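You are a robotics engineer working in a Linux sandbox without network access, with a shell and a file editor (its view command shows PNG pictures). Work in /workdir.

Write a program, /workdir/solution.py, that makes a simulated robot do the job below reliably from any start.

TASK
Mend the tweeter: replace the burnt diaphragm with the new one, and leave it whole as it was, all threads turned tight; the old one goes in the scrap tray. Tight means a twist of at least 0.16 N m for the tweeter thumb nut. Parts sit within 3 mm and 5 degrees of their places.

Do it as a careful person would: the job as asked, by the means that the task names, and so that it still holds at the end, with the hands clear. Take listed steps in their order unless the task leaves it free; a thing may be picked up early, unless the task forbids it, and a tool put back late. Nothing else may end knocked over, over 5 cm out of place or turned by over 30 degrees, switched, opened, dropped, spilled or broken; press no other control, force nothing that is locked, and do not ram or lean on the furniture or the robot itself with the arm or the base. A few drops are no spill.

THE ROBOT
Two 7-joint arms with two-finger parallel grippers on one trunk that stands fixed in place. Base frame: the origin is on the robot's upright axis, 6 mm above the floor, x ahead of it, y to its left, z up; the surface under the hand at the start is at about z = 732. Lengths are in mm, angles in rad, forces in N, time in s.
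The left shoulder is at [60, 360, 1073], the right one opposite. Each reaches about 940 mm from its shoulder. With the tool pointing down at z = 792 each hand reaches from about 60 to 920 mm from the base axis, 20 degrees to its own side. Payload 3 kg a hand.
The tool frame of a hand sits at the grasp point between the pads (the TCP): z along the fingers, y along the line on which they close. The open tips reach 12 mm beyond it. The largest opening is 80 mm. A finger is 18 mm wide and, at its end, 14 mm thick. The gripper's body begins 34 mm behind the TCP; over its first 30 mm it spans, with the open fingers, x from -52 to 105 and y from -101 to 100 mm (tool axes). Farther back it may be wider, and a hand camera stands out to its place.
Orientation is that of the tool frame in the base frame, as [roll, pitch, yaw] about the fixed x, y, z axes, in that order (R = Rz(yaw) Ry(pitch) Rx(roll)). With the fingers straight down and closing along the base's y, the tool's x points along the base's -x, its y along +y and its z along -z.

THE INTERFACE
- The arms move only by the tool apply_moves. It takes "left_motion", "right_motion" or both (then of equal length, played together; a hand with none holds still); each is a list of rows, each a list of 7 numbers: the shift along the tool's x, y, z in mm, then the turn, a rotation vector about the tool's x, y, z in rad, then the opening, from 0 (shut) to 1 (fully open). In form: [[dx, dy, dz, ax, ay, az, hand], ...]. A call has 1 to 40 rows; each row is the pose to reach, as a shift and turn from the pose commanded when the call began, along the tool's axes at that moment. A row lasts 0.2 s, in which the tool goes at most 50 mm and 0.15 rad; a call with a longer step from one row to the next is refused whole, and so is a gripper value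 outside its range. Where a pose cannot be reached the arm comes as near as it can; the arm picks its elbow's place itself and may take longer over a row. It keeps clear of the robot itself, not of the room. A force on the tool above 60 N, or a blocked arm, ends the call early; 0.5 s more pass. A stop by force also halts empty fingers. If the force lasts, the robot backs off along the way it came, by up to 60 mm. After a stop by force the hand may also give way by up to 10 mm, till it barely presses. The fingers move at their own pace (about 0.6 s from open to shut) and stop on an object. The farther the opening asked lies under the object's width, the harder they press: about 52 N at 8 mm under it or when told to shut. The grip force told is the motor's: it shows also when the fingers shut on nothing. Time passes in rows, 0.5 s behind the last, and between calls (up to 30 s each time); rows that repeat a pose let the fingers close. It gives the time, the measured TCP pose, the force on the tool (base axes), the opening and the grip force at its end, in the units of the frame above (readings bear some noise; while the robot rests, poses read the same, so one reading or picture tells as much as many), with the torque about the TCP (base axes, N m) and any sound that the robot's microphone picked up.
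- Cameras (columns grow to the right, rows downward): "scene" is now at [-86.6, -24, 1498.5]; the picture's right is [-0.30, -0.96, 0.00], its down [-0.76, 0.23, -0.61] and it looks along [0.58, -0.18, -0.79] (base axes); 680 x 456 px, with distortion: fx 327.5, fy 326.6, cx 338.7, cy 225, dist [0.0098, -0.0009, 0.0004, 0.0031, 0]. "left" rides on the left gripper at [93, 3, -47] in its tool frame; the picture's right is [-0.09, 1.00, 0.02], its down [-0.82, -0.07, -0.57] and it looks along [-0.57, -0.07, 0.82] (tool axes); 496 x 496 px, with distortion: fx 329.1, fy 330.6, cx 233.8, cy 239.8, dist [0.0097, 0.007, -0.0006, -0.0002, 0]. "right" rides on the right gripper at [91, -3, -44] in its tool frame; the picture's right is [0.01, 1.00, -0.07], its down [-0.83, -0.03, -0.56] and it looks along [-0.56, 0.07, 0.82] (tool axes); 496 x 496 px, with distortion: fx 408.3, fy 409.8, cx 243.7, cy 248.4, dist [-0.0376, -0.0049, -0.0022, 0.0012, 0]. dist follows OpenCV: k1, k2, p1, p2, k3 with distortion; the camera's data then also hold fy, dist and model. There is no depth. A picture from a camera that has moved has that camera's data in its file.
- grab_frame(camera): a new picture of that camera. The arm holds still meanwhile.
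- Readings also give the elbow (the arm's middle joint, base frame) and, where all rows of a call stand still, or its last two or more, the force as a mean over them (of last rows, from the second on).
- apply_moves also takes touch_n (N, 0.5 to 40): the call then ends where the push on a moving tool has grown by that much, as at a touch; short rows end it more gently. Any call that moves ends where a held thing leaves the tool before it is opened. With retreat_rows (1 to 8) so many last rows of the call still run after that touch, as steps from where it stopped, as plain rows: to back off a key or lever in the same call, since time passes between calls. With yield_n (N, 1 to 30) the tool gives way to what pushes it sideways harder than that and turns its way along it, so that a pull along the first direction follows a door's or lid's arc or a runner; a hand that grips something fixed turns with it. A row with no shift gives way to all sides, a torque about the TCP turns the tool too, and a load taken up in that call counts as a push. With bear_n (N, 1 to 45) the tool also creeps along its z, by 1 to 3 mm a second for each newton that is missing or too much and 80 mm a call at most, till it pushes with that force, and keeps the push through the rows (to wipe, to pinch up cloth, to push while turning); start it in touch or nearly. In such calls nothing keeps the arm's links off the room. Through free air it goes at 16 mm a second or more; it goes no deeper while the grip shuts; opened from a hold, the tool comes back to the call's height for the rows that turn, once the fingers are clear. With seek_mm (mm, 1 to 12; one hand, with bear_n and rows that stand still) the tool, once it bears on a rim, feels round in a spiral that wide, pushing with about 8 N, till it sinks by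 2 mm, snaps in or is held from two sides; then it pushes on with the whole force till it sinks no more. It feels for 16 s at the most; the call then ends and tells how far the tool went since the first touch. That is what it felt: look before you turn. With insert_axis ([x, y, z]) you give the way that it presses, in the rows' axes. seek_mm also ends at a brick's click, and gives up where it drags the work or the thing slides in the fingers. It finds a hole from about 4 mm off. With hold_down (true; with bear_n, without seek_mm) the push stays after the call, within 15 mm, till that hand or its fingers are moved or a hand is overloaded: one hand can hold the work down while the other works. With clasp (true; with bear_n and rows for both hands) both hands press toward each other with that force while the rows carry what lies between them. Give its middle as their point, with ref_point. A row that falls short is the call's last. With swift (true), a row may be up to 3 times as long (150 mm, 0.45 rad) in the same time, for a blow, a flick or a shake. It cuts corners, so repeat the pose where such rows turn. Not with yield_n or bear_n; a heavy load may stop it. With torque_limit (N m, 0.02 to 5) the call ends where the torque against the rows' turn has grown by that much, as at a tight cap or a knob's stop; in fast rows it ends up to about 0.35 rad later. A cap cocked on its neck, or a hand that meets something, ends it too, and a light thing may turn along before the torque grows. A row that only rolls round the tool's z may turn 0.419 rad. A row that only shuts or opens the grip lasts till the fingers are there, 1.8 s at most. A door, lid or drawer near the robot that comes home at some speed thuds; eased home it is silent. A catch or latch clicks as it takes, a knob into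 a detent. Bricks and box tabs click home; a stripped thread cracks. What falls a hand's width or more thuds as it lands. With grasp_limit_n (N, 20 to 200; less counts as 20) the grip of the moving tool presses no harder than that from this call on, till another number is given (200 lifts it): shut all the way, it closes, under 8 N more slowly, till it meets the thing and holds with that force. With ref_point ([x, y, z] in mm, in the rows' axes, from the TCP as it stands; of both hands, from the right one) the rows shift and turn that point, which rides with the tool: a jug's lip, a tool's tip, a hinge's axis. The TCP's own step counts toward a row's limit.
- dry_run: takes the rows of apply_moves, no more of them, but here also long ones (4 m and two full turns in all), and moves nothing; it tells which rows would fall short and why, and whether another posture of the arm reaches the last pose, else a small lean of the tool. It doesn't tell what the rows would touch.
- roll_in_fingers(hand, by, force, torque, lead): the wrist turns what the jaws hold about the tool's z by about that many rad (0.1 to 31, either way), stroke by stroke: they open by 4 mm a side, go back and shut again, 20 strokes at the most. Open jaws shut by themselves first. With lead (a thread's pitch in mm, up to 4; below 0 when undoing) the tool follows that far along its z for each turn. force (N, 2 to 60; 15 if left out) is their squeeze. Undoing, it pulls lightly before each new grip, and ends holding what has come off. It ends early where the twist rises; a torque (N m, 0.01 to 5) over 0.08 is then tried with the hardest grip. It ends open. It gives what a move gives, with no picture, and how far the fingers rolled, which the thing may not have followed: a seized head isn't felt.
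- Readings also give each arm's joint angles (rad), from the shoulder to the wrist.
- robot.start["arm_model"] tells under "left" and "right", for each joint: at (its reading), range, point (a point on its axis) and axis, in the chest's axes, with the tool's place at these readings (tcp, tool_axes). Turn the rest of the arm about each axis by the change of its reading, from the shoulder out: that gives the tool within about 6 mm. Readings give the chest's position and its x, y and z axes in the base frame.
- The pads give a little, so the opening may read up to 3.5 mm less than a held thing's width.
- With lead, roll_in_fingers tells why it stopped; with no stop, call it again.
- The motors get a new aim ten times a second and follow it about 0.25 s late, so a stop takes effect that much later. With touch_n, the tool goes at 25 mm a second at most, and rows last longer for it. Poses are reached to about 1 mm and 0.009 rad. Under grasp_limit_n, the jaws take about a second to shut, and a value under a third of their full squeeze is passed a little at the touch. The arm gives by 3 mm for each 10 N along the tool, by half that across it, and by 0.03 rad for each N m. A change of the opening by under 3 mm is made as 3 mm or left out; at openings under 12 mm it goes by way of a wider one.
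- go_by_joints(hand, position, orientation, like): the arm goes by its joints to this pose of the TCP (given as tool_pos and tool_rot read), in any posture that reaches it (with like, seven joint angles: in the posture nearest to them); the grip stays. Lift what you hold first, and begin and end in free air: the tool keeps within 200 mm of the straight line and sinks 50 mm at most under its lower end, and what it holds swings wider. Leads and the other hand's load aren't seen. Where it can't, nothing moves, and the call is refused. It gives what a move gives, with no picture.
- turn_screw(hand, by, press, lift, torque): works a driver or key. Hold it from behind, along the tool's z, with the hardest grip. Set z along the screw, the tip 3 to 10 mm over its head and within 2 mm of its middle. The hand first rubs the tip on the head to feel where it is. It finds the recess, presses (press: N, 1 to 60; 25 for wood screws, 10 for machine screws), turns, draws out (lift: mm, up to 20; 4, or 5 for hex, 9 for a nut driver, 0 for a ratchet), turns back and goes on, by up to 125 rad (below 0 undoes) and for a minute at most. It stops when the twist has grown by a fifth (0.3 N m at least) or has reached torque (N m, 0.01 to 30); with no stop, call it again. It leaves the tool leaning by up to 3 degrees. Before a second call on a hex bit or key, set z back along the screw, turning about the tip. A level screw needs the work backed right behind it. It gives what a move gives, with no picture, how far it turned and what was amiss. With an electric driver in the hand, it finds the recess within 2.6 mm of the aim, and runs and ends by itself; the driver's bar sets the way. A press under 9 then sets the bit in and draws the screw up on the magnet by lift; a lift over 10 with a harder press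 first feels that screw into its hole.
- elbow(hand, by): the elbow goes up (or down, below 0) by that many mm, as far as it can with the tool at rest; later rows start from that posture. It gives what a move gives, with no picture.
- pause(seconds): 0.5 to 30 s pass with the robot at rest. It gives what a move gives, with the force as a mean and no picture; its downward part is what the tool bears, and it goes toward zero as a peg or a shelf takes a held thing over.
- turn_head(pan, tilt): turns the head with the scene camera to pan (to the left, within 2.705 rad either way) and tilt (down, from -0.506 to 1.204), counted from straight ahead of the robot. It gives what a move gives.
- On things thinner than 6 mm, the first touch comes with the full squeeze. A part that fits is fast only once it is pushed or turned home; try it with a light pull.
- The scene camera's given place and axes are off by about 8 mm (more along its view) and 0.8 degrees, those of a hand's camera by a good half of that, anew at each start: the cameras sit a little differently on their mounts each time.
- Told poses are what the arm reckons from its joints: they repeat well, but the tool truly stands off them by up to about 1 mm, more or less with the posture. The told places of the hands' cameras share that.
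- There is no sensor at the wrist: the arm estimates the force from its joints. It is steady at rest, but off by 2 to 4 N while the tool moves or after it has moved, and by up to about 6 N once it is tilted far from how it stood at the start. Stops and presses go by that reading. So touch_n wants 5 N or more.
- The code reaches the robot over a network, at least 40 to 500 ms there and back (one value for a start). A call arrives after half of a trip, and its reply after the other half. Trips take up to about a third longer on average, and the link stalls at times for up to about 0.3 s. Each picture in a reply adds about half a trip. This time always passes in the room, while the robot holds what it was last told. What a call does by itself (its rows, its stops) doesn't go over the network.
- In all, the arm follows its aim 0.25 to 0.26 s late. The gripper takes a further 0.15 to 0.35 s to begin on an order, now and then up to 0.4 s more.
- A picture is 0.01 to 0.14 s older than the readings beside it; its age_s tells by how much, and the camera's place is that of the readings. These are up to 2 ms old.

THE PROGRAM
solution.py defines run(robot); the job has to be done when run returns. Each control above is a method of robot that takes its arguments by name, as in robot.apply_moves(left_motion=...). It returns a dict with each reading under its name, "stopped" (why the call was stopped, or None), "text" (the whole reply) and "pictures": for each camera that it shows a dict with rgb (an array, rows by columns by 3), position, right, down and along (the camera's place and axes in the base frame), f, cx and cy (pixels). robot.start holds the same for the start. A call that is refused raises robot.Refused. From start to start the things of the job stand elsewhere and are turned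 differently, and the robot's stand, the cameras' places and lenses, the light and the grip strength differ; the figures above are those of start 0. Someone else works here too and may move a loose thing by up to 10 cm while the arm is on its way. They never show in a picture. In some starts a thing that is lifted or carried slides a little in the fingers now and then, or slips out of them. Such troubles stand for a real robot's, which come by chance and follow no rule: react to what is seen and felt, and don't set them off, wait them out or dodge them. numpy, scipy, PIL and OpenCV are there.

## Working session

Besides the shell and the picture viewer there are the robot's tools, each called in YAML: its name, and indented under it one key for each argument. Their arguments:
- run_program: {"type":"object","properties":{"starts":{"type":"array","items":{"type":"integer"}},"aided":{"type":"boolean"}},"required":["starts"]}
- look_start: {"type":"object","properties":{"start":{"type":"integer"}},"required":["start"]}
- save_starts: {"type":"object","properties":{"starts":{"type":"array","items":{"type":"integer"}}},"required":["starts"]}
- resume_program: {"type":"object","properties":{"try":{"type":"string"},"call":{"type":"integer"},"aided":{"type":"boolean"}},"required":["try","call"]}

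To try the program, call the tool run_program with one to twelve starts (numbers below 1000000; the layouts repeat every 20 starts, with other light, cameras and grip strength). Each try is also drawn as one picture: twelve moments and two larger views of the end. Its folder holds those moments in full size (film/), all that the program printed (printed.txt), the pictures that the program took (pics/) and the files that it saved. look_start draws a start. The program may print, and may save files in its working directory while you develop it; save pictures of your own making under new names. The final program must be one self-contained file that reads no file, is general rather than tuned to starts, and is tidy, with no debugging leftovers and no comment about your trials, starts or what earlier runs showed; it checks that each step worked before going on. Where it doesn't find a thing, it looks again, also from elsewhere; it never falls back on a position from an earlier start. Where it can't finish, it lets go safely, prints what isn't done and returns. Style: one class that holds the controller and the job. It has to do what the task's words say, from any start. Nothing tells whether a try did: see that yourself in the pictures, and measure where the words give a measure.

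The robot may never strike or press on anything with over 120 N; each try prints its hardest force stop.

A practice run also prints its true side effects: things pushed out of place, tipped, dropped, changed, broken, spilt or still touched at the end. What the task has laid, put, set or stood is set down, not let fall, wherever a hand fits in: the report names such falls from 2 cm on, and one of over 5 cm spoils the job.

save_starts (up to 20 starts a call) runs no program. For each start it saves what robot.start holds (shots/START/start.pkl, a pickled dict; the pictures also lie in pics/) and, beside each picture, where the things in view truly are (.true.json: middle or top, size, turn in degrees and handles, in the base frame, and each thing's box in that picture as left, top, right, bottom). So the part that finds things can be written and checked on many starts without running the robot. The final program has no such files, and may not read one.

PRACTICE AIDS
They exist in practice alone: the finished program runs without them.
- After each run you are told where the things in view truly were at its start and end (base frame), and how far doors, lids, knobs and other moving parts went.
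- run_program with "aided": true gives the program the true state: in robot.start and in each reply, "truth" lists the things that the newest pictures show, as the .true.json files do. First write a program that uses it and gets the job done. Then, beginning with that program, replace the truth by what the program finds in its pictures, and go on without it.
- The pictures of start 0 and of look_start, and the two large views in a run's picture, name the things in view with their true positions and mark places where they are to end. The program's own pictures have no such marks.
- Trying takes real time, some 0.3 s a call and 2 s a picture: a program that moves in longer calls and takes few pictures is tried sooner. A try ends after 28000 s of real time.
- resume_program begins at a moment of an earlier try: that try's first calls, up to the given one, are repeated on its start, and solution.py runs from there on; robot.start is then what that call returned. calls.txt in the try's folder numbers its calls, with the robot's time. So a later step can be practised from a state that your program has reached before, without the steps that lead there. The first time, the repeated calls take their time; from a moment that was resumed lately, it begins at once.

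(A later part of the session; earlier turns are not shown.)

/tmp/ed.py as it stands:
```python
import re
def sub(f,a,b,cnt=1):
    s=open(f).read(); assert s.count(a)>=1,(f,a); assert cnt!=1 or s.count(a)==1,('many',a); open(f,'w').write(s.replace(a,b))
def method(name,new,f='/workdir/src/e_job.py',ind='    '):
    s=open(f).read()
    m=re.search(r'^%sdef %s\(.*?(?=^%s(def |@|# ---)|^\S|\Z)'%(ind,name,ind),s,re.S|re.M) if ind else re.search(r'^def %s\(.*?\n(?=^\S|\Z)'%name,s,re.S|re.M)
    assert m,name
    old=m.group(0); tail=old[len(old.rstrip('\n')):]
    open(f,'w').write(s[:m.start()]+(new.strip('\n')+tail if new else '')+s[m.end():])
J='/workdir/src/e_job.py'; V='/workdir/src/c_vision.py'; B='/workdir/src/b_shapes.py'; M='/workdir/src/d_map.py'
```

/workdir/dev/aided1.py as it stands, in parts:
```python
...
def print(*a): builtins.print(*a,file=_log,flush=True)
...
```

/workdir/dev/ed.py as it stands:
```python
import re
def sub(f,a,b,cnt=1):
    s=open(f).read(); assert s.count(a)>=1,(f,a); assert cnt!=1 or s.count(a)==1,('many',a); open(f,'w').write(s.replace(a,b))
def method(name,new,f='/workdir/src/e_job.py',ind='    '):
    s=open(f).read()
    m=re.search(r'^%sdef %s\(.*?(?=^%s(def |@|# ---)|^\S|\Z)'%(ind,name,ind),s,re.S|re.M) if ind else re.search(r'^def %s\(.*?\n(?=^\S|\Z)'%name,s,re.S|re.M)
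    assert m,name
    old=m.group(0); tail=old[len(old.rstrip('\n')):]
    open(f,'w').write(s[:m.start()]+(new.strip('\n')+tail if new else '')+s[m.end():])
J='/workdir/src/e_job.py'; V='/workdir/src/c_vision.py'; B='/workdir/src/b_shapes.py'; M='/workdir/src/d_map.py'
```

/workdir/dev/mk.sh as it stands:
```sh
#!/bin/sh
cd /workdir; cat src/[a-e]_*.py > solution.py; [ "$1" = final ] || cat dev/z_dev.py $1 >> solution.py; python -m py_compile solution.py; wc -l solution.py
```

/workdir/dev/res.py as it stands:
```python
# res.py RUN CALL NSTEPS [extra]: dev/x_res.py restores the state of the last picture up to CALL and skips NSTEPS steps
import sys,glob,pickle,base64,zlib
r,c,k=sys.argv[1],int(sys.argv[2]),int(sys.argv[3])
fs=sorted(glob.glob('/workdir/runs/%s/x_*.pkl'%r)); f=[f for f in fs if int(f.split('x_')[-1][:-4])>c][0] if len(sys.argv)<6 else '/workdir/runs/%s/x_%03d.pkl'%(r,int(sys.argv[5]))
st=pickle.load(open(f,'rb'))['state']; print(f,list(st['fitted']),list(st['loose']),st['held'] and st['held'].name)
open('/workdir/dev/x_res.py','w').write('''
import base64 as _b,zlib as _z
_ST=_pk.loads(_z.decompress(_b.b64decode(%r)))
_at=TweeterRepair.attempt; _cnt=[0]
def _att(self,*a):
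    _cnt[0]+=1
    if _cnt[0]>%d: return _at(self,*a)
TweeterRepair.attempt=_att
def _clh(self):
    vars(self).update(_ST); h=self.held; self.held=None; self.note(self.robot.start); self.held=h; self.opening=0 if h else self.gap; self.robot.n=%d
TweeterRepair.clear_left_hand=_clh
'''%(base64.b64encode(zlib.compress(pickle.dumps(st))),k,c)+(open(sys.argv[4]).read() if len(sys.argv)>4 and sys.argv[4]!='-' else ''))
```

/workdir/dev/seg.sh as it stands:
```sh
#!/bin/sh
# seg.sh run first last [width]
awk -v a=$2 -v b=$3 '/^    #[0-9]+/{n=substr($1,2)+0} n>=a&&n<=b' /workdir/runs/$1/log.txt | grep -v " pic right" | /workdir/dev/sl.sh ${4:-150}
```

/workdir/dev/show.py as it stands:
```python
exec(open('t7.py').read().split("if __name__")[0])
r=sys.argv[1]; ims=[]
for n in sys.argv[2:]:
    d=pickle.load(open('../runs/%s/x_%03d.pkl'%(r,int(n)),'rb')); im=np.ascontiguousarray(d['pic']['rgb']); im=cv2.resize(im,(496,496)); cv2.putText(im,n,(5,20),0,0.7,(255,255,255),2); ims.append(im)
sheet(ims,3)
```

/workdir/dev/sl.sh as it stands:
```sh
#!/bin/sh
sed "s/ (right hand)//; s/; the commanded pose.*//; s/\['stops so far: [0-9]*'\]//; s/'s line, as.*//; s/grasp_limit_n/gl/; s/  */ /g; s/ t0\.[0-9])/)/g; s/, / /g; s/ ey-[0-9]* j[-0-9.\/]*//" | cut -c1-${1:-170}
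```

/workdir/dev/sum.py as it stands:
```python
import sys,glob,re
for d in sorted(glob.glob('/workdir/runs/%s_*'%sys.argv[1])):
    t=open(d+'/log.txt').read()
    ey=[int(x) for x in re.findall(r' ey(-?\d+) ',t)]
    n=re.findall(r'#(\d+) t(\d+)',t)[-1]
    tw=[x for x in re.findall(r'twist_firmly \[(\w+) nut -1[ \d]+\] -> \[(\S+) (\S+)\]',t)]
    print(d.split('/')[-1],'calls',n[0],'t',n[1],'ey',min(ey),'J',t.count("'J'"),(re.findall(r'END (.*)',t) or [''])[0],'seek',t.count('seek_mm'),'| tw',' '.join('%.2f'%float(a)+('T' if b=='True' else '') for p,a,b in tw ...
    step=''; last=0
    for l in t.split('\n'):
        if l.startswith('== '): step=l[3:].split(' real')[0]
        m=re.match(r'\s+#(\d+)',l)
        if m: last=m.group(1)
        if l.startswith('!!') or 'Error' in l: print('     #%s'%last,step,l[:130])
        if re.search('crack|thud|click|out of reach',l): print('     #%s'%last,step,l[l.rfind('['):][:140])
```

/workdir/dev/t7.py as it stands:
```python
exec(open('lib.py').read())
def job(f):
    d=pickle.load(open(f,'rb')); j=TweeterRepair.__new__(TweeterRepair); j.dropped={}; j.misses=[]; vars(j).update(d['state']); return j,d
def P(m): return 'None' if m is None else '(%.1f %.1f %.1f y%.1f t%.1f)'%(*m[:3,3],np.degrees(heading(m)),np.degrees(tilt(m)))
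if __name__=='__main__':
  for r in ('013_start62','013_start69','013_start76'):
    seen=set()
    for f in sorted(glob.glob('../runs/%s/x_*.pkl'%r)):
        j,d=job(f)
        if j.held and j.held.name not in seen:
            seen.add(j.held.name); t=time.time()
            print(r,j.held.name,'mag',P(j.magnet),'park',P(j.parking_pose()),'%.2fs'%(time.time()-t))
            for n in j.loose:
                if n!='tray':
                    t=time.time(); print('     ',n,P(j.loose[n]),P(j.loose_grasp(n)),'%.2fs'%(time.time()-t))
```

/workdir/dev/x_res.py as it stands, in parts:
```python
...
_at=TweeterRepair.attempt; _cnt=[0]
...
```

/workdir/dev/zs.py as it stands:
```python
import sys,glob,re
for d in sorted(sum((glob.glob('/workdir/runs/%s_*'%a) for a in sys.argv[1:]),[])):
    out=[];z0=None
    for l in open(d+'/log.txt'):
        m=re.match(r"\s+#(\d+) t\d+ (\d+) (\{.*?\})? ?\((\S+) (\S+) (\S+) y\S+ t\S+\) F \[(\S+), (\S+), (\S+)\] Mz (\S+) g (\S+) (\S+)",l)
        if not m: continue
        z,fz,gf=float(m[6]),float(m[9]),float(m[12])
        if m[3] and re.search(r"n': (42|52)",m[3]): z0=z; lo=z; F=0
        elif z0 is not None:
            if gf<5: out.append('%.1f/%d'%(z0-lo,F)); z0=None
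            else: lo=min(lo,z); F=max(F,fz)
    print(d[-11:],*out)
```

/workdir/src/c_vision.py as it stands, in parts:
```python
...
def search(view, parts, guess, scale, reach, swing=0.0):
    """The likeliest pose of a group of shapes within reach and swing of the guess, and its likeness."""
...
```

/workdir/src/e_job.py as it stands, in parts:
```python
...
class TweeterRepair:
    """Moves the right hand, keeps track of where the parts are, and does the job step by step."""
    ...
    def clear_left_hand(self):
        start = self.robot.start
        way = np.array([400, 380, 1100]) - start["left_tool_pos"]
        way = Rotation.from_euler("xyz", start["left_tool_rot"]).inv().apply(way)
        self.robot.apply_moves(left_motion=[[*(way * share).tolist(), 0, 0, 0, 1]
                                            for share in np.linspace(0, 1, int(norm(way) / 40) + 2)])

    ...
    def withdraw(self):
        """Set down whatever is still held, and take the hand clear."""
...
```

```bash
cd /workdir && python - <<'E'
exec(open('/workdir/dev/ed.py').read())
sub('dev/sum.py',"if re.search('crack|thud|click|out of reach',l)","if re.search('crack|click|out of reach',l)")
sub('dev/sum.py',"        if l.startswith('!!') or","        if l.startswith('  > inspect'): print('         #%s'%last,re.sub(r'\(array.*?\)|[\[\]]','',l[4:]))\n        if l.startswith('!!') or")
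sub('dev/sum.py',"step,l[:130])","step,l[:130].replace('!! SETBACK the','!').replace(' from the fingers',''))")
E
python dev/sum.py 019 2>&1 | cut -c1-250; python dev/zs.py 019 | tr ' ' '\n' | grep / | sort -n | tail -4 | paste -s;  python dev/zs.py 019 | tr ' ' '\n' | grep / | sort -t/ -k2 -n | tail -3 | paste -s
```

```text
019_start61 calls 647 t 1478 ey -354 J 16 real 2075 cpu 117 seek 0 | tw 
     #65 reach [first nut 8 -0.800] ! first nut slipped
         #82 inspect first nut -> True , '(614.9 -13.4 783.3 y0.0 t0.6)')
     #149 reach [second nut 8 -0.800] ! second nut slipped
         #165 inspect second nut -> True , '(533.0 16.6 783.7 y119.9 t0.8)')
     #184 set_down [(454.8 -40.8 768.5 y33.2 t1.1)] ! second nut slipped
         #195 inspect second nut -> True , '(455.5 -39.1 738.3 y-120.0 t0.3)')
     #256 reach [old diaphragm] ! old diaphragm slipped
         #268 inspect old diaphragm -> True , '(579.9 -15.5 775.7 y-180.0 t0.4)')
019_start65 calls 834 t 1454 ey -360 J 14 real 1883 cpu 159 seek 0 | tw 
     #120 reach [second nut 8 -0.800] ! second nut slipped
         #132 inspect second nut -> True , '(547.5 -167.0 790.7 y-163.6 t0.5)')
     #149 set_down [(503.8 23.0 775.5 y81.0 t0.0)] ! second nut slipped
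         #160 inspect second nut -> True , '(502.1 21.7 753.4 y82.2 t85.5)')
         #195 inspect second nut -> True , '(516.9 17.1 750.8 y147.2 t77.8)')
     #215 park [] ! second nut slipped
         #227 inspect second nut -> True , '(433.3 -276.4 751.3 y46.8 t80.0)')
         #266 inspect second nut -> True , '(516.6 15.1 750.5 y146.8 t77.5)')
         #312 inspect second nut -> True , '(501.1 17.7 745.0 y-33.1 t1.0)')
     #392 reach [new diaphragm] ! new diaphragm slipped
         #403 inspect new diaphragm -> True , '(515.0 -232.8 745.4 y-120.0 t0.9)')
     #414 hunt [new diaphragm] ! new diaphragm slipped
         #427 inspect new diaphragm -> True , '(511.4 -232.4 745.5 y0.0 t1.0)')
     #495 reach [cover] ! cover slipped
         #508 inspect cover -> True , '(567.7 -129.6 778.5 y-118.0 t0.2)')
019_start66 calls 291 t 565 ey -350 J 12 real 662 cpu 126 seek 0 | tw 
     #133 park [] ! cover slipped
         #144 inspect cover -> False , 'None')
         #162 inspect cover -> True , '(606.9 -145.4 784.4 y113.9 t124.7)')
     #169 hunt [cover] ! cover is no longer where it was
         #193 inspect cover -> True , '(607.1 -145.3 784.2 y113.5 t124.6)')
     #202 hunt [cover] ! cover is no longer where it was
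         #221 inspect cover -> True , '(606.7 -145.5 784.3 y113.6 t124.6)')
     #228 hunt [cover] ! cover is no longer where it was
         #250 inspect cover -> True , '(606.3 -145.2 784.5 y113.7 t124.6)')
     #258 hunt [cover] ! cover is no longer where it was
         #277 inspect cover -> True , '(605.8 -145.5 784.4 y114.1 t124.6)')
     #283 hunt [cover] ! arm was stopped in row 5 (right hand): the force on the tool passed its limit at 60 N (the readings are from after 
     #289 reach [cover] ! cover is no longer where it was
019_start67 calls 660 t 1376 ey -361 J 7 real 1959 cpu 118 seek 1 | tw 
     #181 reach [new diaphragm] ! new diaphragm slipped
         #193 inspect new diaphragm -> True , '(522.8 -144.3 778.9 y120.0 t0.4)')
     #209 hunt [new diaphragm] ! new diaphragm slipped
         #220 inspect new diaphragm -> True , '(523.5 -144.5 778.8 y-60.0 t0.3)')
     #452 reach [second nut] ! second nut slipped
         #463 inspect second nut -> True , '(695.2 -152.0 744.6 y-180.0 t0.4)')
019_start73 calls 647 t 1149 ey -362 J 11 real 1679 cpu 131 seek 0 | tw 
     #69 set_down [(551.3 -248.9 763.6 y52.9 t2.3)] ! first nut slipped
         #80 inspect first nut -> True , '(554.0 -242.6 732.9 y-65.5 t1.3)')
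     #131 reach [second nut 8 -0.800] ! fingers lost the second nut
     #184 set_down [(504.0 -184.0 762.0 y61.7 t0.0)] ! second nut slipped
         #199 inspect second nut -> True , '(502.0 -184.5 733.0 y-33.3 t0.2)')
     #231 reach [cover] ! cover slipped
         #241 inspect cover -> True , '(539.6 -65.4 766.6 y86.7 t0.1)')
     #276 reach [old diaphragm] ! old diaphragm slipped
         #287 inspect old diaphragm -> True , '(539.4 -65.9 767.0 y60.0 t0.5)')
019_start75 calls 578 t 1034 ey -390 J 9 real 1497 cpu 116 seek 0 | tw 
     #138 set_down [(615.9 -152.1 773.0 y60.6 t0.0)] ! cover slipped
         #150 inspect cover -> True , '(618.6 -152.5 730.9 y150.1 t0.4)')
     #198 reach [old diaphragm] ! tray could not be measured
     #226 reach [new diaphragm] ! new diaphragm slipped
         #237 inspect new diaphragm -> True , '(628.2 -409.8 731.3 y120.0 t0.7)')
     #401 reach [second nut] ! second nut slipped
         #414 inspect second nut -> True , '(583.4 -277.7 731.0 y-65.3 t3.8)')
019_start78 calls 642 t 1422 ey -369 J 10 real 1834 cpu 107 seek 1 | tw 
     #156 reach [old diaphragm] ! old diaphragm slipped
         #166 inspect old diaphragm -> True , '(668.5 -125.0 763.0 y-90.0 t41.5)')
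         #205 inspect old diaphragm -> True , '(552.1 -264.0 749.9 y-60.0 t1.0)')
     #244 reach [new diaphragm] ! new diaphragm slipped
         #256 inspect new diaphragm -> True , '(526.2 -186.4 760.5 y-98.2 t35.1)')
     #466 reach [second nut] ! second nut slipped
         #479 inspect second nut -> True , '(650.4 -101.7 745.9 y-120.0 t0.7)')
         #516 inspect second nut -> True , '(729.2 -136.3 745.9 y0.0 t0.7)')
019_start79 calls 579 t 1179 ey -349 J 5 real 1713 cpu 119 seek 0 | tw 
     #156 set_down [(510.7 -50.0 762.5 y63.4 t0.2)] ! old diaphragm slipped
         #167 inspect old diaphragm -> True , '(522.7 -25.9 745.6 y-60.0 t1.8)')
     #174 hunt [old diaphragm] ! old diaphragm is no longer where it was
         #195 inspect old diaphragm -> True , '(510.1 -52.9 744.8 y60.0 t1.3)')
     #260 reach [cover] ! cover slipped
         #273 inspect cover -> True , '(678.4 61.3 784.1 y53.3 t12.5)')

<stdin>:3: SyntaxWarning: invalid escape sequence '\('
```

```bash
cd /workdir && dev/seg.sh 019_start79 155 212 130 | grep -v "see_held\|^== \(take\|reach\)" | grep -v "^ #[0-9]* t[0-9]* [1-5] (.* 9[0-9][0-9]\.[0-9] y"; echo; dev/seg.sh 019_start73 128 131 150;  echo; dev/seg.sh 019_start75 178 198 130 | grep "see_loose\|==\|TRUE.*tray"
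```

```text
 > see_loose [tray] -> (511.2 -49.6 741.3 y18.4) 
== set_down [(510.7 -50.0 762.5 y63.4)] real 411
INJECT old diaphragm
 TRUE old[523 -25 745 y-123 t0]
!! SETBACK the old diaphragm slipped from the fingers
== scrap [old diaphragm] real 413
== hunt [old diaphragm] real 413
 #159 t378 0 {'J': 1} (502.1 -52.0 929.1 y27.3) F [0.5 0.0 -0.9] Mz -0.03 g 79.9 0.0 
 > inspect [old diaphragm] -> True (array([511.  -50.1]) '(522.7 -25.9 745.6 y-60.0 t1.8)')
 > see_loose [old diaphragm] -> (523.1 -26.0 745.6 y-60.0 t1.8) 
 #172 t400 5 (523.5 -24.9 815.0 y90.3 t1.4) F [1.0 -0.8 0.1] Mz 0.08 g 67.0 0.0 
 TRUE old[519 -34 745 y-123 t0]
 #173 t401 1 (523.5 -24.6 798.1 y90.3 t1.4) F [0.1 -0.2 0.1] Mz 0.19 g 67.0 0.1 
 TRUE old[510 -53 745 y-123 t0]
 > see_loose [old diaphragm] -> (509.8 -53.4 745.6 y-60.0 t1.8) 
!! SETBACK the old diaphragm is no longer where it was
 #175 t403 5 (523.3 -25.0 883.2 y90.3 t1.4) F [0.0 0.0 -1.6] Mz -0.25 g 67.0 0.1 
== scrap [old diaphragm] real 437
== hunt [old diaphragm] real 437
 #178 t407 0 {'J': 1} (543.5 -101.1 969.4 y55.7 t6.8) F [-1.1 -0.5 -0.1] Mz 0.01 g 67.0 0.0 
 #179 t409 5 (563.2 -177.3 1039.4 y20.7 t11.6) F [-1.1 -0.3 -0.1] Mz -0.03 g 67.0 0.1 
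 #180 t411 3 (575.6 -222.4 1081.7 y-0.1 t14.1) F [-0.6 0.0 -0.3] Mz -0.14 g 67.0 0.1 
 #182 t413 4 (576.1 -93.3 1080.7 y0.0 t14.7) F [-0.3 -1.0 -0.5] Mz -0.07 g 67.0 0.0 
 #184 t415 0 {'J': 1} (575.8 -93.0 1081.1 y0.1 t14.7) F [-0.9 -0.1 -1.3] Mz -0.1 g 67.0 0.0 
 #185 t417 4 (575.6 57.2 1081.1 y0.0 t14.3) F [0.1 0.6 -0.8] Mz -0.06 g 67.0 0.0 
 > inspect [old diaphragm] -> True (array([512. -48.]) '(510.1 -52.9 744.8 y60.0 t1.3)')
 > see_loose [old diaphragm] -> (510.2 -52.8 744.8 y60.0 t1.3) 
 #201 t442 5 (510.3 -52.7 813.4 y60.3 t1.3) F [0.1 0.0 -0.1] Mz 0.08 g 67.0 0.0 
 #202 t443 1 (510.5 -52.5 796.9 y60.3 t1.3) F [0.8 -0.8 0.4] Mz -0.05 g 67.0 0.1 
 > see_loose [old diaphragm] -> (509.9 -52.8 744.8 y60.0 t1.3) 
 #204 t447 12 {'touch_n': 8} (510.2 -52.3 761.9 y59.8 t1.3) F [0.1 -1.7 0.3] Mz 0.2 g 67.0 0.1 
 #205 t449 2 {'gl': 25} (510.2 -52.4 761.8 y59.8 t1.4) F [-0.2 -1.0 0.5] Mz 0.1 g 52.6 22.9 
 #207 t451 3 (510.1 -52.4 767.7 y59.8 t1.4) F [-1.0 -1.0 -1.1] Mz -0.35 g 52.6 22.8 
 TRUE old[510 -53 751 y-123 t0]
 #208 t453 5 (510.3 -52.7 862.4 y59.8 t1.4) F [-0.8 -0.2 -0.3] Mz 0.04 g 52.6 23.5 
 TRUE old[510 -53 845 y-123 t0]
 TRUE old[510 -53 883 y-123 t0]
 > lift [old diaphragm] -> None {name:old diaphragm gap:52.600 scale:1.088 pose:(0.0 0.0 -16.8 y0.2)}
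 TRUE old[532 -9 883 y-119 t1]
 TRUE old[532 -9 884 y-119 t1]
 > see_loose [tray] -> (511.2 -49.6 741.3 y18.4) 
== set_down [(511.2 -50.1 762.6 y63.4 t1.2)] real 474
 TRUE old[511 -51 884 y-119 t1]

 #128 t305 31 {'gl': 40} (534.6 -101.0 805.1 y133.9 t1.2) F [-10.5 -5.3 7.4] Mz -0.17 g 19.5 43.3 
 TRUE cov[537 -61 766 y-92 t0] nut[552 -248 732 y158 t0] [537 -104 777 y92 t1] old[538 -61 766 y-95 t0]
 > tw (538.1 -61.4 766.9 y88.4) 0.86 cov(0.3 0.3 0.0)0.90 sec(0.0 -0.0 4.9)0.90
 > watch_nut [second nut] -> 0.013 RISE 4.87
 #130 t316 31 {'gl': 40} (544.6 -104.7 808.3 y134.4) F [8.7 -5.1 3.8] Mz -0.26 g 0.0 29.6 
 TRUE mag[547 -75 732 y-17 t0] cov[545 -74 766 y-17 t3] nut[552 -248 732 y158 t0] [587 -88 777 y77 t0] old[547 -76 766 y-19 t0]
 > tw (546.7 -75.4 766.9 y121.0) 0.81 cov(-0.1 -0.0 0.0)0.66 sec(-0.0 0.0 3.6)0.60
!! SETBACK the fingers lost the second nut

 > see_loose [tray] -> (732.0 -256.0 731.2 y45.0) 
 > see_loose [tray] -> (729.6 -258.0 731.2 y50.2) 
 > see_loose [tray] -> (732.0 -256.0 731.2 y45.0) 
 > see_loose [tray] -> (730.2 -258.2 731.2 y50.2) 
== scrap [old diaphragm] real 498
== take [old diaphragm] real 498
```

```bash
cd /workdir && (dev/seg.sh 019_start66 163 170 150;  dev/seg.sh 019_start66 277 291 170) | grep -v "^== "; cd dev; python show.py 019_start66 $(ls ../runs/019_start66/ | grep -o "x_[0-9]*" | cut -c3- | awk '($1>133&&$1<145)||$1==169||$1==165||$1==166||$1==164||$1==289' | head -6)
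```

```text
 #163 t363 5 (635.8 -149.2 912.4 y170.1) F [2.0 0.6 0.2] Mz -0.15 g 79.7 0.0 
 #164 t364 0 {'J': 1} (635.2 -149.7 911.8 y169.8) F [1.3 0.4 0.2] Mz -0.12 g 79.7 0.0 
 #165 t365 1 (635.3 -149.6 904.0 y177.8) F [1.6 0.9 0.6] Mz -0.1 g 79.7 0.1 
 > see_loose [cover] -> (607.0 -145.3 784.4 y113.8 t124.7) 
 #167 t366 2 (636.6 -149.6 905.6 y177.9 t12.3) F [1.8 0.7 1.0] Mz -0.09 g 51.7 0.1 
 #168 t368 5 (640.9 -147.9 829.6 y177.9 t13.3) F [0.3 -3.4 42.0] Mz -0.1 g 53.3 7.3 
 TRUE cov[629 -149 698 y-64 t128]
 > see_loose [cover] -> None 
!! SETBACK the cover is no longer where it was
 #170 t370 4 (636.4 -149.7 882.5 y177.9 t12.8) F [1.9 0.2 0.8] Mz -0.31 g 51.7 0.0 
 TRUE cov[627 -149 697 y-67 t124]
 > inspect [cover] -> True (array([ 624. -144.]) '(605.8 -145.5 784.4 y114.1 t124.6)')
 #278 t551 0 {'J': 1} (633.5 -155.5 949.6 y129.4) F [1.4 0.5 0.7] Mz -0.06 g 79.7 0.1 
 #279 t552 5 (635.0 -150.4 912.8 y169.5) F [1.7 0.7 1.2] Mz -0.07 g 79.7 0.0 
 #280 t553 1 (634.8 -150.0 904.2 y177.4) F [1.1 0.9 0.3] Mz -0.21 g 79.7 0.0 
 > see_loose [cover] -> (606.1 -145.1 784.4 y113.9 t124.6) 
 #282 t555 2 (635.0 -148.9 905.0 y177.4 t12.5) F [1.8 1.2 -0.8] Mz -0.3 g 51.7 0.0 
 #283 t557 5 (634.7 -149.1 829.9 y177.3 t12.4) F [2.2 0.5 2.7] Mz -0.16 g 51.7 0.0 stopped in row 5: the force on the tool passed its limit at 60 N (the readings are from
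 TRUE cov[625 -149 697 y-67 t124]
!! SETBACK the arm was stopped in row 5: the force on the tool passed its limit at 60 N (the readings are from after the stop)
 #284 t558 4 (634.9 -148.7 904.0 y177.2 t12.4) F [2.1 -0.4 1.4] Mz -0.22 g 51.7 0.0 ['stops so far: 1 the hardest at 60 N']
 TRUE cov[625 -149 697 y-66 t124]
 #285 t559 2 (635.7 -149.7 905.2 y177.3) F [2.3 1.0 0.8] Mz -0.14 g 51.7 0.1 ['stops so far: 1 the hardest at 60 N']
 > see_loose [cover] -> (605.9 -145.3 784.4 y113.5 t124.6) 
 #287 t560 2 (634.3 -149.4 904.8 y176.8 t12.8) F [2.2 0.2 1.2] Mz -0.24 g 51.7 0.0 ['stops so far: 1 the hardest at 60 N']
 #288 t562 5 (639.4 -148.6 829.6 y176.8 t13.1) F [-0.6 -3.8 43.4] Mz -0.17 g 53.5 7.9 ['stops so far: 1 the hardest at 60 N']
 TRUE cov[627 -149 698 y-64 t128]
 > see_loose [cover] -> None 
!! SETBACK the cover is no longer where it was
 #290 t564 4 (635.4 -150.5 882.1 y176.8 t12.2) F [2.0 0.9 0.1] Mz -0.18 g 51.7 0.1 ['stops so far: 1 the hardest at 60 N']
 TRUE cov[625 -149 697 y-66 t124]
 #291 t565 3 (635.7 -150.2 962.4 y176.8 t12.2) F [2.4 0.3 0.0] Mz -0.27 g 51.7 0.1 ['stops so far: 1 the hardest at 60 N']
END real 662 cpu 126
```

View /workdir/pics/a.png

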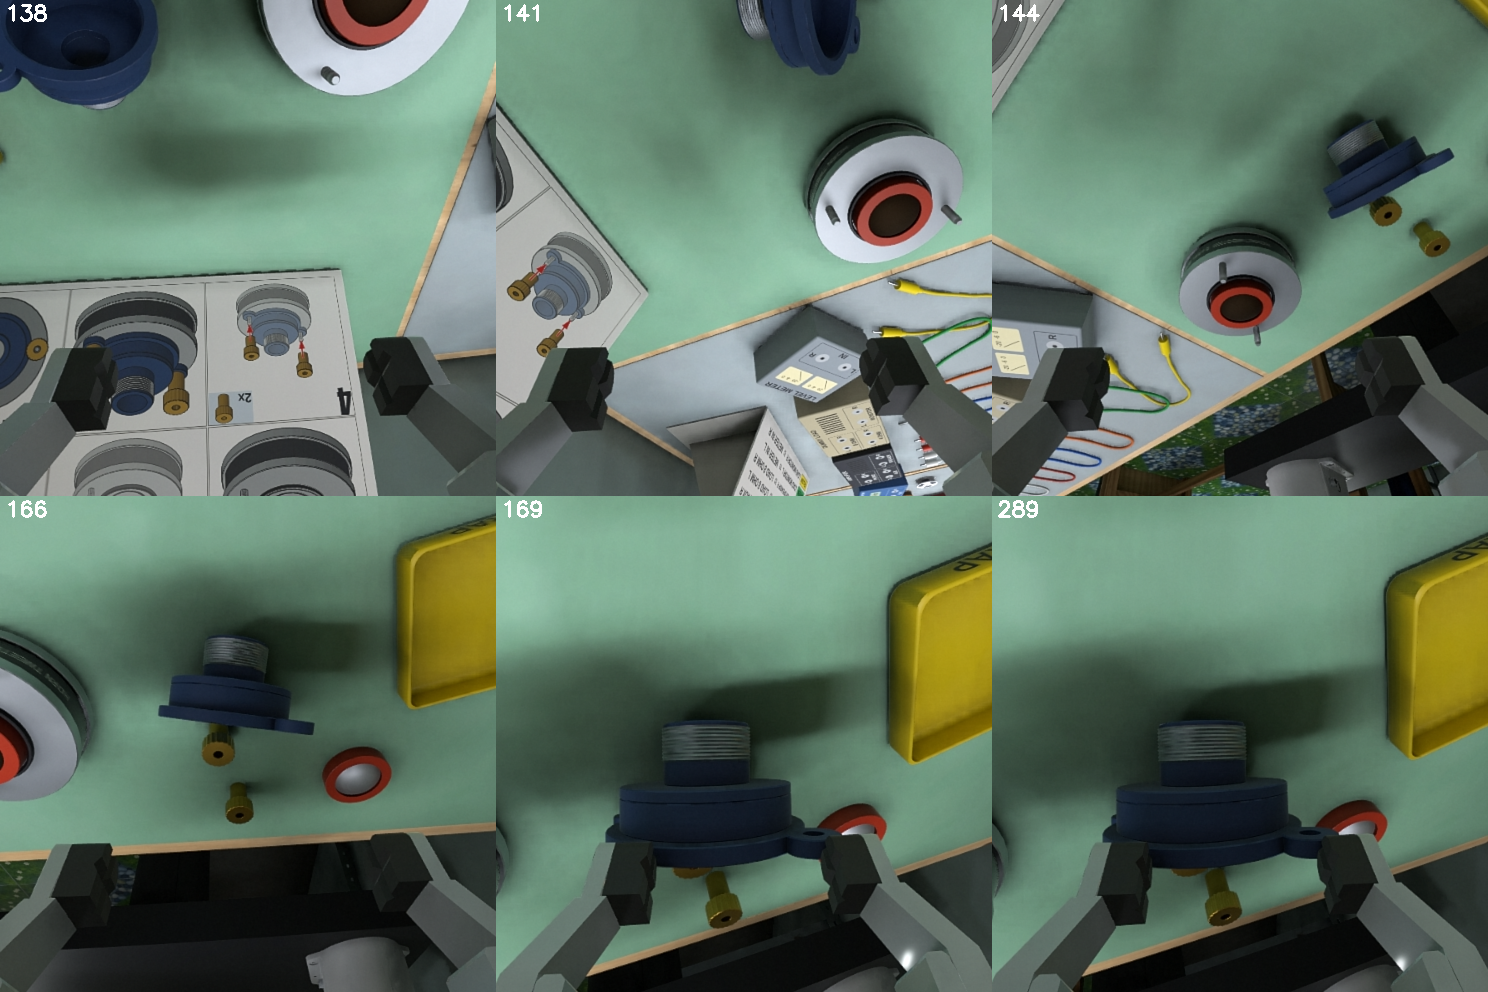

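```bash
cd /workdir && dev/seg.sh 019_start79 212 217 130 | grep -v "see_held\|^== \(take\|reach\)"; echo; dev/seg.sh 019_start78 154 156 100 | grep TRUE; echo;  dev/seg.sh 019_start73 110 127 150 | grep -v watch_nut | sed 's/old\[.*//; s/nut\[552 -248 732 y158 t0\]//; s/cov\[[^]]*\]//'
cd dev; cat > x3.py <<'E'
def _x(self):
    self.clear_left_hand(); self.press=10; self.misses=[]; self.held=None; self.opening=0; self.dropped={'old diaphragm':self.hand[:2,3]}; self.loose.pop('old diaphragm',None)
    _at(self,self.scrap,'old diaphragm'); self.withdraw()
TweeterRepair.run=_x
E
python res.py 013_start73 157 0 x3.py; cd ..; dev/mk.sh dev/x_res.py
```

```text
 #212 t457 2 (511.0 -50.6 901.0 y63.4 t1.1) F [0.8 -0.2 -0.3] Mz 0.06 g 52.6 23.2 
 TRUE old[511 -51 884 y-119 t1]
 #213 t459 5 (511.1 -50.0 807.4 y63.4 t1.0) F [-0.3 -0.2 0.3] Mz 0.13 g 52.6 23.1 
 TRUE old[511 -50 790 y-119 t1]
 #214 t462 13 {'touch_n': 8} (510.8 -50.2 770.9 y63.4 t1.5) F [-0.2 -1.1 -0.4] Mz 0.03 g 52.6 22.9 
 TRUE old[511 -50 754 y-119 t0]
 #215 t467 24 {'touch_n': 8} (511.5 -50.5 761.8 y63.4 t1.5) F [0.1 -1.0 0.5] Mz -0.11 g 52.6 23.9 stopped in row 21 TOUCH's li ["s
 TRUE old[512 -50 745 y-119 t0]
 > feel_down [8] -> -0.818 
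 #216 t469 2 (510.5 -50.2 761.6 y63.4 t1.5) F [-0.4 -0.4 -0.5] Mz 0.04 g 61.7 0.1 
 TRUE old[511 -50 745 y-119 t0]
 #217 t471 5 (510.5 -50.8 860.9 y63.4 t1.5) F [1.0 -1.2 0.1] Mz -0.13 g 61.7 0.1 

 TRUE old[628 -18 871 y-80 t0]
 TRUE old[628 -18 888 y-80 t0]
 TRUE nut[661 -146 745 y-51 t0] [744 -136 745 y93 t0] old[669 -122 742 y162 t139]

 #110 t222 3 (533.0 -94.9 801.4 y36.7) F [-8.0 -6.9 23.5] Mz -0.07 g 19.5 42.4 
 #111 t224 5 (533.0 -94.7 801.3 y51.8) F [-8.7 -6.1 23.6] Mz -0.04 g 19.5 42.8 
 TRUE  [533 -95 772 y-83 t0]
 > tw (539.0 -53.5 766.9 y82.1) 0.98 cov(0.1 0.0 0.0)0.91 sec(-0.0 0.0 0.4)0.97
 #113 t226 5 (532.9 -94.6 801.3 y67.1) F [-8.2 -5.9 24.1] Mz -0.15 g 19.5 43.0 
 TRUE  [533 -95 772 y-68 t0]
 > tw (538.9 -53.6 766.9 y82.1) 0.98 cov(0.2 0.1 0.0)0.93 sec(-0.0 -0.0 0.4)0.99
 #115 t228 3 (533.0 -94.6 801.3 y67.3) F [-0.2 -0.3 0.7] Mz -0.12 g 27.4 0.0 
 > twist_firmly [second nut 1 2] -> {twist:0.030 dragge:False} 
 #116 t238 29 {'gl': 40} (532.1 -94.3 802.2 y128.4) F [-4.6 -3.1 2.5] Mz -0.28 g 19.5 43.0 
 TRUE mag[538 -53 732 y-98 t0]   [532 -95 773 y-151 t0]
 > tw (538.6 -53.4 766.9 y81.6) 0.95 cov(0.2 0.0 0.0)0.92 sec(0.0 -0.0 0.9)0.90
 #118 t249 31 {'gl': 40} (531.2 -94.6 802.4 y127.0) F [-5.0 -4.1 3.4] Mz -0.09 g 19.8 42.8 
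 TRUE mag[538 -54 732 y-98 t0]  [532 -96 774 y123 t0] 
 > tw (538.2 -53.9 766.9 y81.7) 1.00 cov(0.3 0.0 0.0)0.83 sec(-0.0 -0.0 1.6)0.90
 #120 t260 31 {'gl': 40} (530.5 -94.7 802.7 y127.4) F [-7.4 -5.3 6.4] Mz -0.24 g 19.5 42.7 
 TRUE mag[537 -54 732 y-98 t0]   [532 -96 774 y44 t0] 
 > tw (537.4 -54.4 766.9 y82.1) 0.98 cov(0.3 0.1 0.0)0.88 sec(0.0 -0.0 2.3)0.93
 #122 t272 31 {'gl': 40} (531.2 -95.7 803.4 y127.8) F [-6.3 -6.7 5.3] Mz -0.16 g 19.5 43.3 
 TRUE mag[537 -55 732 y-97 t0]   [532 -97 775 y-36 t0] 
 > tw (537.6 -55.4 766.9 y82.7) 0.94 cov(0.4 0.2 0.0)0.89 sec(0.0 -0.0 2.9)0.96
 #124 t282 31 {'gl': 40} (530.9 -96.4 804.1 y129.0) F [-7.6 -6.7 4.4] Mz -0.2 g 19.8 43.3 
 TRUE mag[537 -57 732 y-96 t0]   [533 -99 776 y-114 t0] 
 > tw (537.7 -57.2 766.9 y84.1) 0.94 cov(0.3 0.2 0.0)0.87 sec(0.0 -0.0 3.6)0.91
 #126 t294 31 {'gl': 40} (533.6 -99.3 805.1 y129.4) F [-11.9 -10.1 14.3] Mz -0.11 g 19.5 43.0 
 TRUE mag[538 -61 732 y-92 t0]   [536 -103 776 y177 t0] 
 > tw (538.4 -60.9 766.9 y87.6) 0.97 cov(0.3 0.2 0.0)0.79 sec(0.0 -0.0 4.4)0.91
/workdir/runs/013_start73/x_161.pkl ['magnet'] ['tray', 'new diaphragm', 'first nut', 'second nut', 'cover'] None
1376 solution.py
```

resume_program:
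  try: "013_start73"
  call: 157
  aided: true

```text
start 73: the program ran to its end; ended at 451 s after 93 calls; force stops 0; side effects: hd burnt was dropped, not set down; picture: runs/020_start73/film.png
truly, at the start (base frame, mm): horn tweeter magnet middle [539.0, -63.0, 759.0], turned -107.0 degrees; throat cover middle [539.0, -63.0, 788.0], turned -107.0 degrees; new diaphragm middle [586.0, -425.0, 740.0], turned 174.0 degrees; tweeter thumb nut middle [551.0, -22.0, 786.0], turned -107.0 degrees; tweeter thumb nut middle [527.0, -104.0, 786.0], turned -107.0 degrees; burnt diaphragm middle [539.0, -63.0, 774.0], turned -107.0 degrees; scrap top [689.0, -193.0, 736.0], turned -105.0 degrees; yellow patch lead middle [516.0, 184.0, 735.0]; yellow plug middle [609.0, 154.0, 739.0], turned -86.0 degrees; yellow plug middle [605.0, 232.0, 739.0], turned -82.0 degrees; level meter middle [729.0, 169.0, 758.0], turned -107.0 degrees; green plug middle [605.0, 281.0, 739.0], turned -91.0 degrees; green patch lead middle [514.0, 311.0, 735.0]; green plug middle [606.0, 337.0, 739.0], turned -91.0 degrees; scrap tray middle [689.0, -193.0, 743.0], turned -105.0 degrees; orange plug middle [567.0, 399.0, 740.0], turned -65.0 degrees
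truly, at the end (base frame, mm):
```

```bash
cd /workdir && dev/seg.sh 020_start73 157 260 130 | grep "TRUE\|inspect\|feel_down\|SETB\|== set_down\|touch_n" | sed 's/stopped in.*/TOUCH/' | cut -c1-120; grep -n "held\|feel_down\|set_down" runs/019_start79/log.txt | sed -n 1,1p >/dev/null; dev/seg.sh 019_start73 103 109 150 | sed 's/old\[.*//; s/cov\[[^]]*\]//'; grep calibrate runs/019_start73/log.txt
```

```text
 TRUE old[709 -195 736 y-79 t179]
 TRUE old[709 -195 736 y-79 t180]
 > inspect [old diaphragm] -> True (array([ 692.6 -191.1]) '(708.8 -195.5 740.8 y-60.0 t1.0)')
 #175 t351 12 {'touch_n': 8} (710.5 -194.6 765.5 y29.8) F [-3.1 -0.4 6.5] Mz -0.07 g 64.7 0.1 TOUCH
 TRUE old[712 -195 736 y-79 t180] tray[692 -193 732 y-105 t0]
!! SETBACK the fingers met something on the way down to the old diaphragm
 > inspect [old diaphragm] -> True (array([ 716. -196.]) '(711.6 -195.6 741.4 y-0.0 t1.2)')
 #202 t386 12 {'touch_n': 8} (713.2 -192.9 765.7 y59.6 t1.0) F [0.3 -0.8 1.1] Mz -0.06 g 64.7 0.0 TOUCH
 TRUE old[713 -195 736 y-79 t180] tray[693 -193 732 y-105 t0]
!! SETBACK the fingers met something on the way down to the old diaphragm
 > inspect [old diaphragm] -> True (array([ 720. -192.]) '(712.9 -194.5 740.8 y60.0)')
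 #228 t422 12 {'touch_n': 8} (711.7 -195.3 757.2 y-165.2 t1.0) F [-0.8 -0.3 0.3] Mz -0.04 g 64.7 0.0 
 TRUE old[713 -195 742 y-79 t180]
 TRUE old[713 -195 833 y-79 t180]
 TRUE old[713 -195 871 y-79 t180]
 TRUE old[717 -190 871 y-118 t180]
 TRUE old[720 -185 870 y-157 t179]
 TRUE old[723 -178 870 y163 t179]
 TRUE old[726 -172 870 y124 t179]
 TRUE old[727 -171 870 y116 t179]
== set_down [(694.6 -190.9 753.9 y29.7 t1.0)] real 404
 TRUE old[693 -191 871 y116 t180]
 TRUE old[694 -192 778 y116 t180]
 #243 t443 13 {'touch_n': 8} (694.0 -190.2 761.5 y29.8 t1.0) F [-0.5 -1.0 -0.1] Mz 0.09 g 49.8 24.0 
 TRUE old[693 -191 740 y116 t180]
 #244 t446 23 {'touch_n': 8} (694.5 -190.5 757.3 y29.8 t1.0) F [0.2 -1.2 0.3] Mz -0.01 g 49.8 24.3 TOUCH
 TRUE old[693 -191 736 y116 t180] tray[694 -193 732 y-105 t0]
 > feel_down [8] -> 3.358 
 TRUE old[693 -191 736 y116 t179]
 #103 t213 1 (532.4 -94.6 892.5 y36.5) F [-0.3 -2.0 1.2] Mz -0.13 g 28.4 0.0 
 > tw (538.7 -53.0 766.9 y82.4) 0.97 cov(0.3 -0.0 0.0)0.96 sec(-0.0 -0.0 0.2)0.96
 #105 t214 1 (533.4 -94.5 892.4 y36.6) F [0.6 -1.8 1.2] Mz -0.05 g 28.4 0.0 
 #106 t216 3 (533.2 -95.4 835.8 y36.6) F [-0.7 -1.6 1.2] Mz -0.17 g 28.4 0.2 
 > tw (539.0 -53.1 766.9 y82.3) 0.89 cov(0.2 -0.0 0.0)0.91 sec(-0.0 -0.0 0.4)0.96
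 #108 t219 12 {'touch_n': 8} (533.0 -94.6 800.9 y36.6) F [-0.4 -0.6 0.7] Mz 0.02 g 28.4 0.0 
 #109 t221 4 {'gl': 45} (533.0 -94.9 801.4 y36.7) F [0.2 -2.9 0.7] Mz -0.08 g 19.5 42.9 
  > calibrate [] -> True ('(539.2 -63.3 766.9 y73.2 t0.0)', '1.0275 733.6', '[ -1.85   0.52  -0.1  -19.08  -4.59  -1.53   0.42]')
```

```bash
cd /workdir && cat > dev/walk.py <<'E'
import sys,glob,re,numpy as np
# per phase of free strokes: largest nut offset along the pads, largest side force, walk of the nut
for d in sorted(sum((glob.glob('/workdir/runs/%s*'%a) for a in sys.argv[1:]),[])):
    out=[];cur=[];h=None
    for l in list(open(d+'/log.txt'))+['== x']:
        m=re.match(r"\s+#(\d+) t\d+ (\d+) (\{.*?\})? ?\((\S+) (\S+) (\S+) y(\S+) t\S+\) F \[(\S+), (\S+), (\S+)\]",l)
        if m: h=[float(x) for x in m.groups()[3:]] if m[3] and 'grasp' in m[3] and int(m[2])>7 else None
        m=re.match(r"  > tw \((\S+) (\S+) \S+ y(\S+)",l)
        if m and h:
            x,y,a=map(float,m.groups()); k=float((re.findall(r"'(1\.\d+) 7",open(d+'/log.txt').read()) or [1.0275])[0]); u=41*k*np.array([np.cos(np.radians(a)),np.sin(np.radians(a))])
            n=min((np.array([x,y])+s*u for s in(1,-1)),key=lambda p:np.hypot(*(p-h[:2]))); c,s=np.cos(np.radians(h[3])),np.sin(np.radians(h[3])); o=n-h[:2]
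            cur.append((o@[c,s],o@[-s,c],-h[4]*s+h[5]*c,*n)); h=None
        if l.startswith('== ') and cur:
            C=np.array(cur); cur=[]
            out.append('x%.1f y%.1f F%.0f w%.0f |'%(C[np.abs(C[:,0]).argmax(),0],C[:,1].mean(),C[:,2].mean(),np.hypot(*(C[-1,3:]-C[0,3:]))))
    print(d[-11:],*out)
E
python dev/walk.py 013 014 019
```

```text
013_start60 x0.7 y0.2 F-2 w0 | x1.1 y0.1 F-0 w0 | x0.5 y0.0 F-1 w1 | x1.3 y-0.0 F1 w0 |
013_start62 x-1.4 y0.4 F0 w0 | x-0.8 y0.6 F-0 w1 | x0.8 y0.5 F0 w0 | x-1.3 y0.4 F-0 w0 |
013_start63 x-0.5 y-0.2 F-2 w1 | x-1.0 y-0.0 F0 w1 | x-0.8 y-0.0 F2 w0 | x-1.1 y-0.2 F0 w2 |
013_start67 x-0.7 y0.5 F-0 w1 |
013_start69 x0.4 y0.2 F0 w0 | x-0.8 y0.2 F-0 w0 | x0.7 y-0.0 F-1 w0 | x-0.7 y-0.1 F2 w0 |
013_start70 x0.5 y0.1 F-2 w0 | x0.8 y-0.1 F-1 w0 | x1.7 y0.1 F2 w0 | x0.7 y0.2 F0 w0 |
013_start71 x0.8 y-0.1 F-2 w1 | x-1.3 y-0.2 F2 w1 |
013_start72 x-1.1 y-0.0 F5 w0 | x-0.9 y0.1 F2 w0 | x-0.4 y0.3 F0 w0 | x1.2 y0.2 F4 w0 |
013_start73 x-0.5 y-0.3 F-0 w1 | x-1.8 y-0.4 F5 w3 |
013_start74 x-1.1 y-0.3 F-1 w0 | x1.0 y-0.2 F-1 w0 | x1.1 y-0.4 F0 w1 | x1.1 y-0.6 F1 w1 |
013_start76 x0.6 y0.2 F-2 w1 | x1.0 y-0.0 F1 w0 | x1.3 y0.1 F2 w0 | x-0.4 y0.1 F-1 w0 |
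013_start77 x1.0 y0.2 F1 w0 | x0.9 y0.2 F1 w0 | x0.5 y0.4 F-1 w0 | x1.5 y0.3 F1 w0 |
014_start60 x-1.0 y0.5 F0 w0 | x1.3 y0.3 F-0 w0 | x0.9 y-0.0 F-1 w0 | x0.5 y0.4 F-0 w0 |
014_start61 x0.7 y0.2 F2 w0 | x1.3 y0.3 F-0 w0 | x1.0 y0.3 F0 w1 | x0.9 y0.3 F3 w0 |
014_start64 x0.7 y-0.1 F1 w1 | x-2.8 y-0.0 F4 w4 | x-0.3 y-0.3 F1 w0 | x-1.5 y0.0 F-3 w1 |
014_start65 x0.8 y-0.0 F-2 w1 | x-1.3 y-0.1 F2 w1 | x3.8 y-0.0 F4 w11 | x-0.5 y-0.0 F-0 w1 |
014_start67 x-1.1 y0.2 F2 w0 | x0.5 y0.0 F1 w1 | x-0.8 y0.1 F-1 w0 | x-0.6 y0.1 F-1 w1 |
014_start68 x1.0 y-0.1 F2 w0 | x0.9 y-0.0 F-2 w1 | x0.4 y-0.2 F-1 w0 | x1.1 y-0.1 F3 w0 |
014_start71 x0.7 y0.3 F-2 w0 | x-0.6 y-0.1 F-1 w0 | x1.2 y-0.1 F1 w1 | x-0.5 y0.3 F-3 w0 |
014_start73 x1.2 y-0.3 F-3 w3 |
019_start61 x0.8 y0.1 F2 w1 | x2.5 y-0.1 F-1 w3 | x1.0 y0.2 F-0 w0 | x1.3 y-0.0 F2 w1 |
019_start65 x3.5 y-0.3 F-3 w5 | x-1.1 y-0.4 F2 w1 | x0.9 y-0.3 F2 w0 | x-1.2 y-0.1 F0 w0 |
019_start66 x0.5 y0.3 F1 w0 | x-0.8 y0.3 F0 w0 |
019_start67 x0.7 y0.3 F2 w0 | x0.9 y0.0 F1 w1 | x-1.5 y0.3 F-1 w0 | x0.4 y0.1 F-1 w0 |
019_start73 x2.8 y-0.2 F-5 w12 | x-21.5 y-1.5 F8 w40 | x0.3 y-0.4 F1 w0 | x1.4 y-0.4 F4 w0 | x0.4 y-0.2 F-0 w0 |
019_start75 x0.5 y-0.1 F-2 w0 | x-0.9 y-0.3 F0 w0 | x2.1 y-0.3 F2 w1 | x-1.1 y-0.4 F-3 w0 |
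019_start78 x-1.0 y0.3 F0 w0 | x0.5 y0.3 F-3 w1 | x-1.1 y0.2 F0 w0 | x-1.0 y0.2 F3 w1 |
019_start79 x0.7 y0.1 F-1 w0 | x-1.0 y-0.1 F3 w0 | x0.6 y-0.0 F1 w1 | x0.6 y0.3 F-1 w0 |
```

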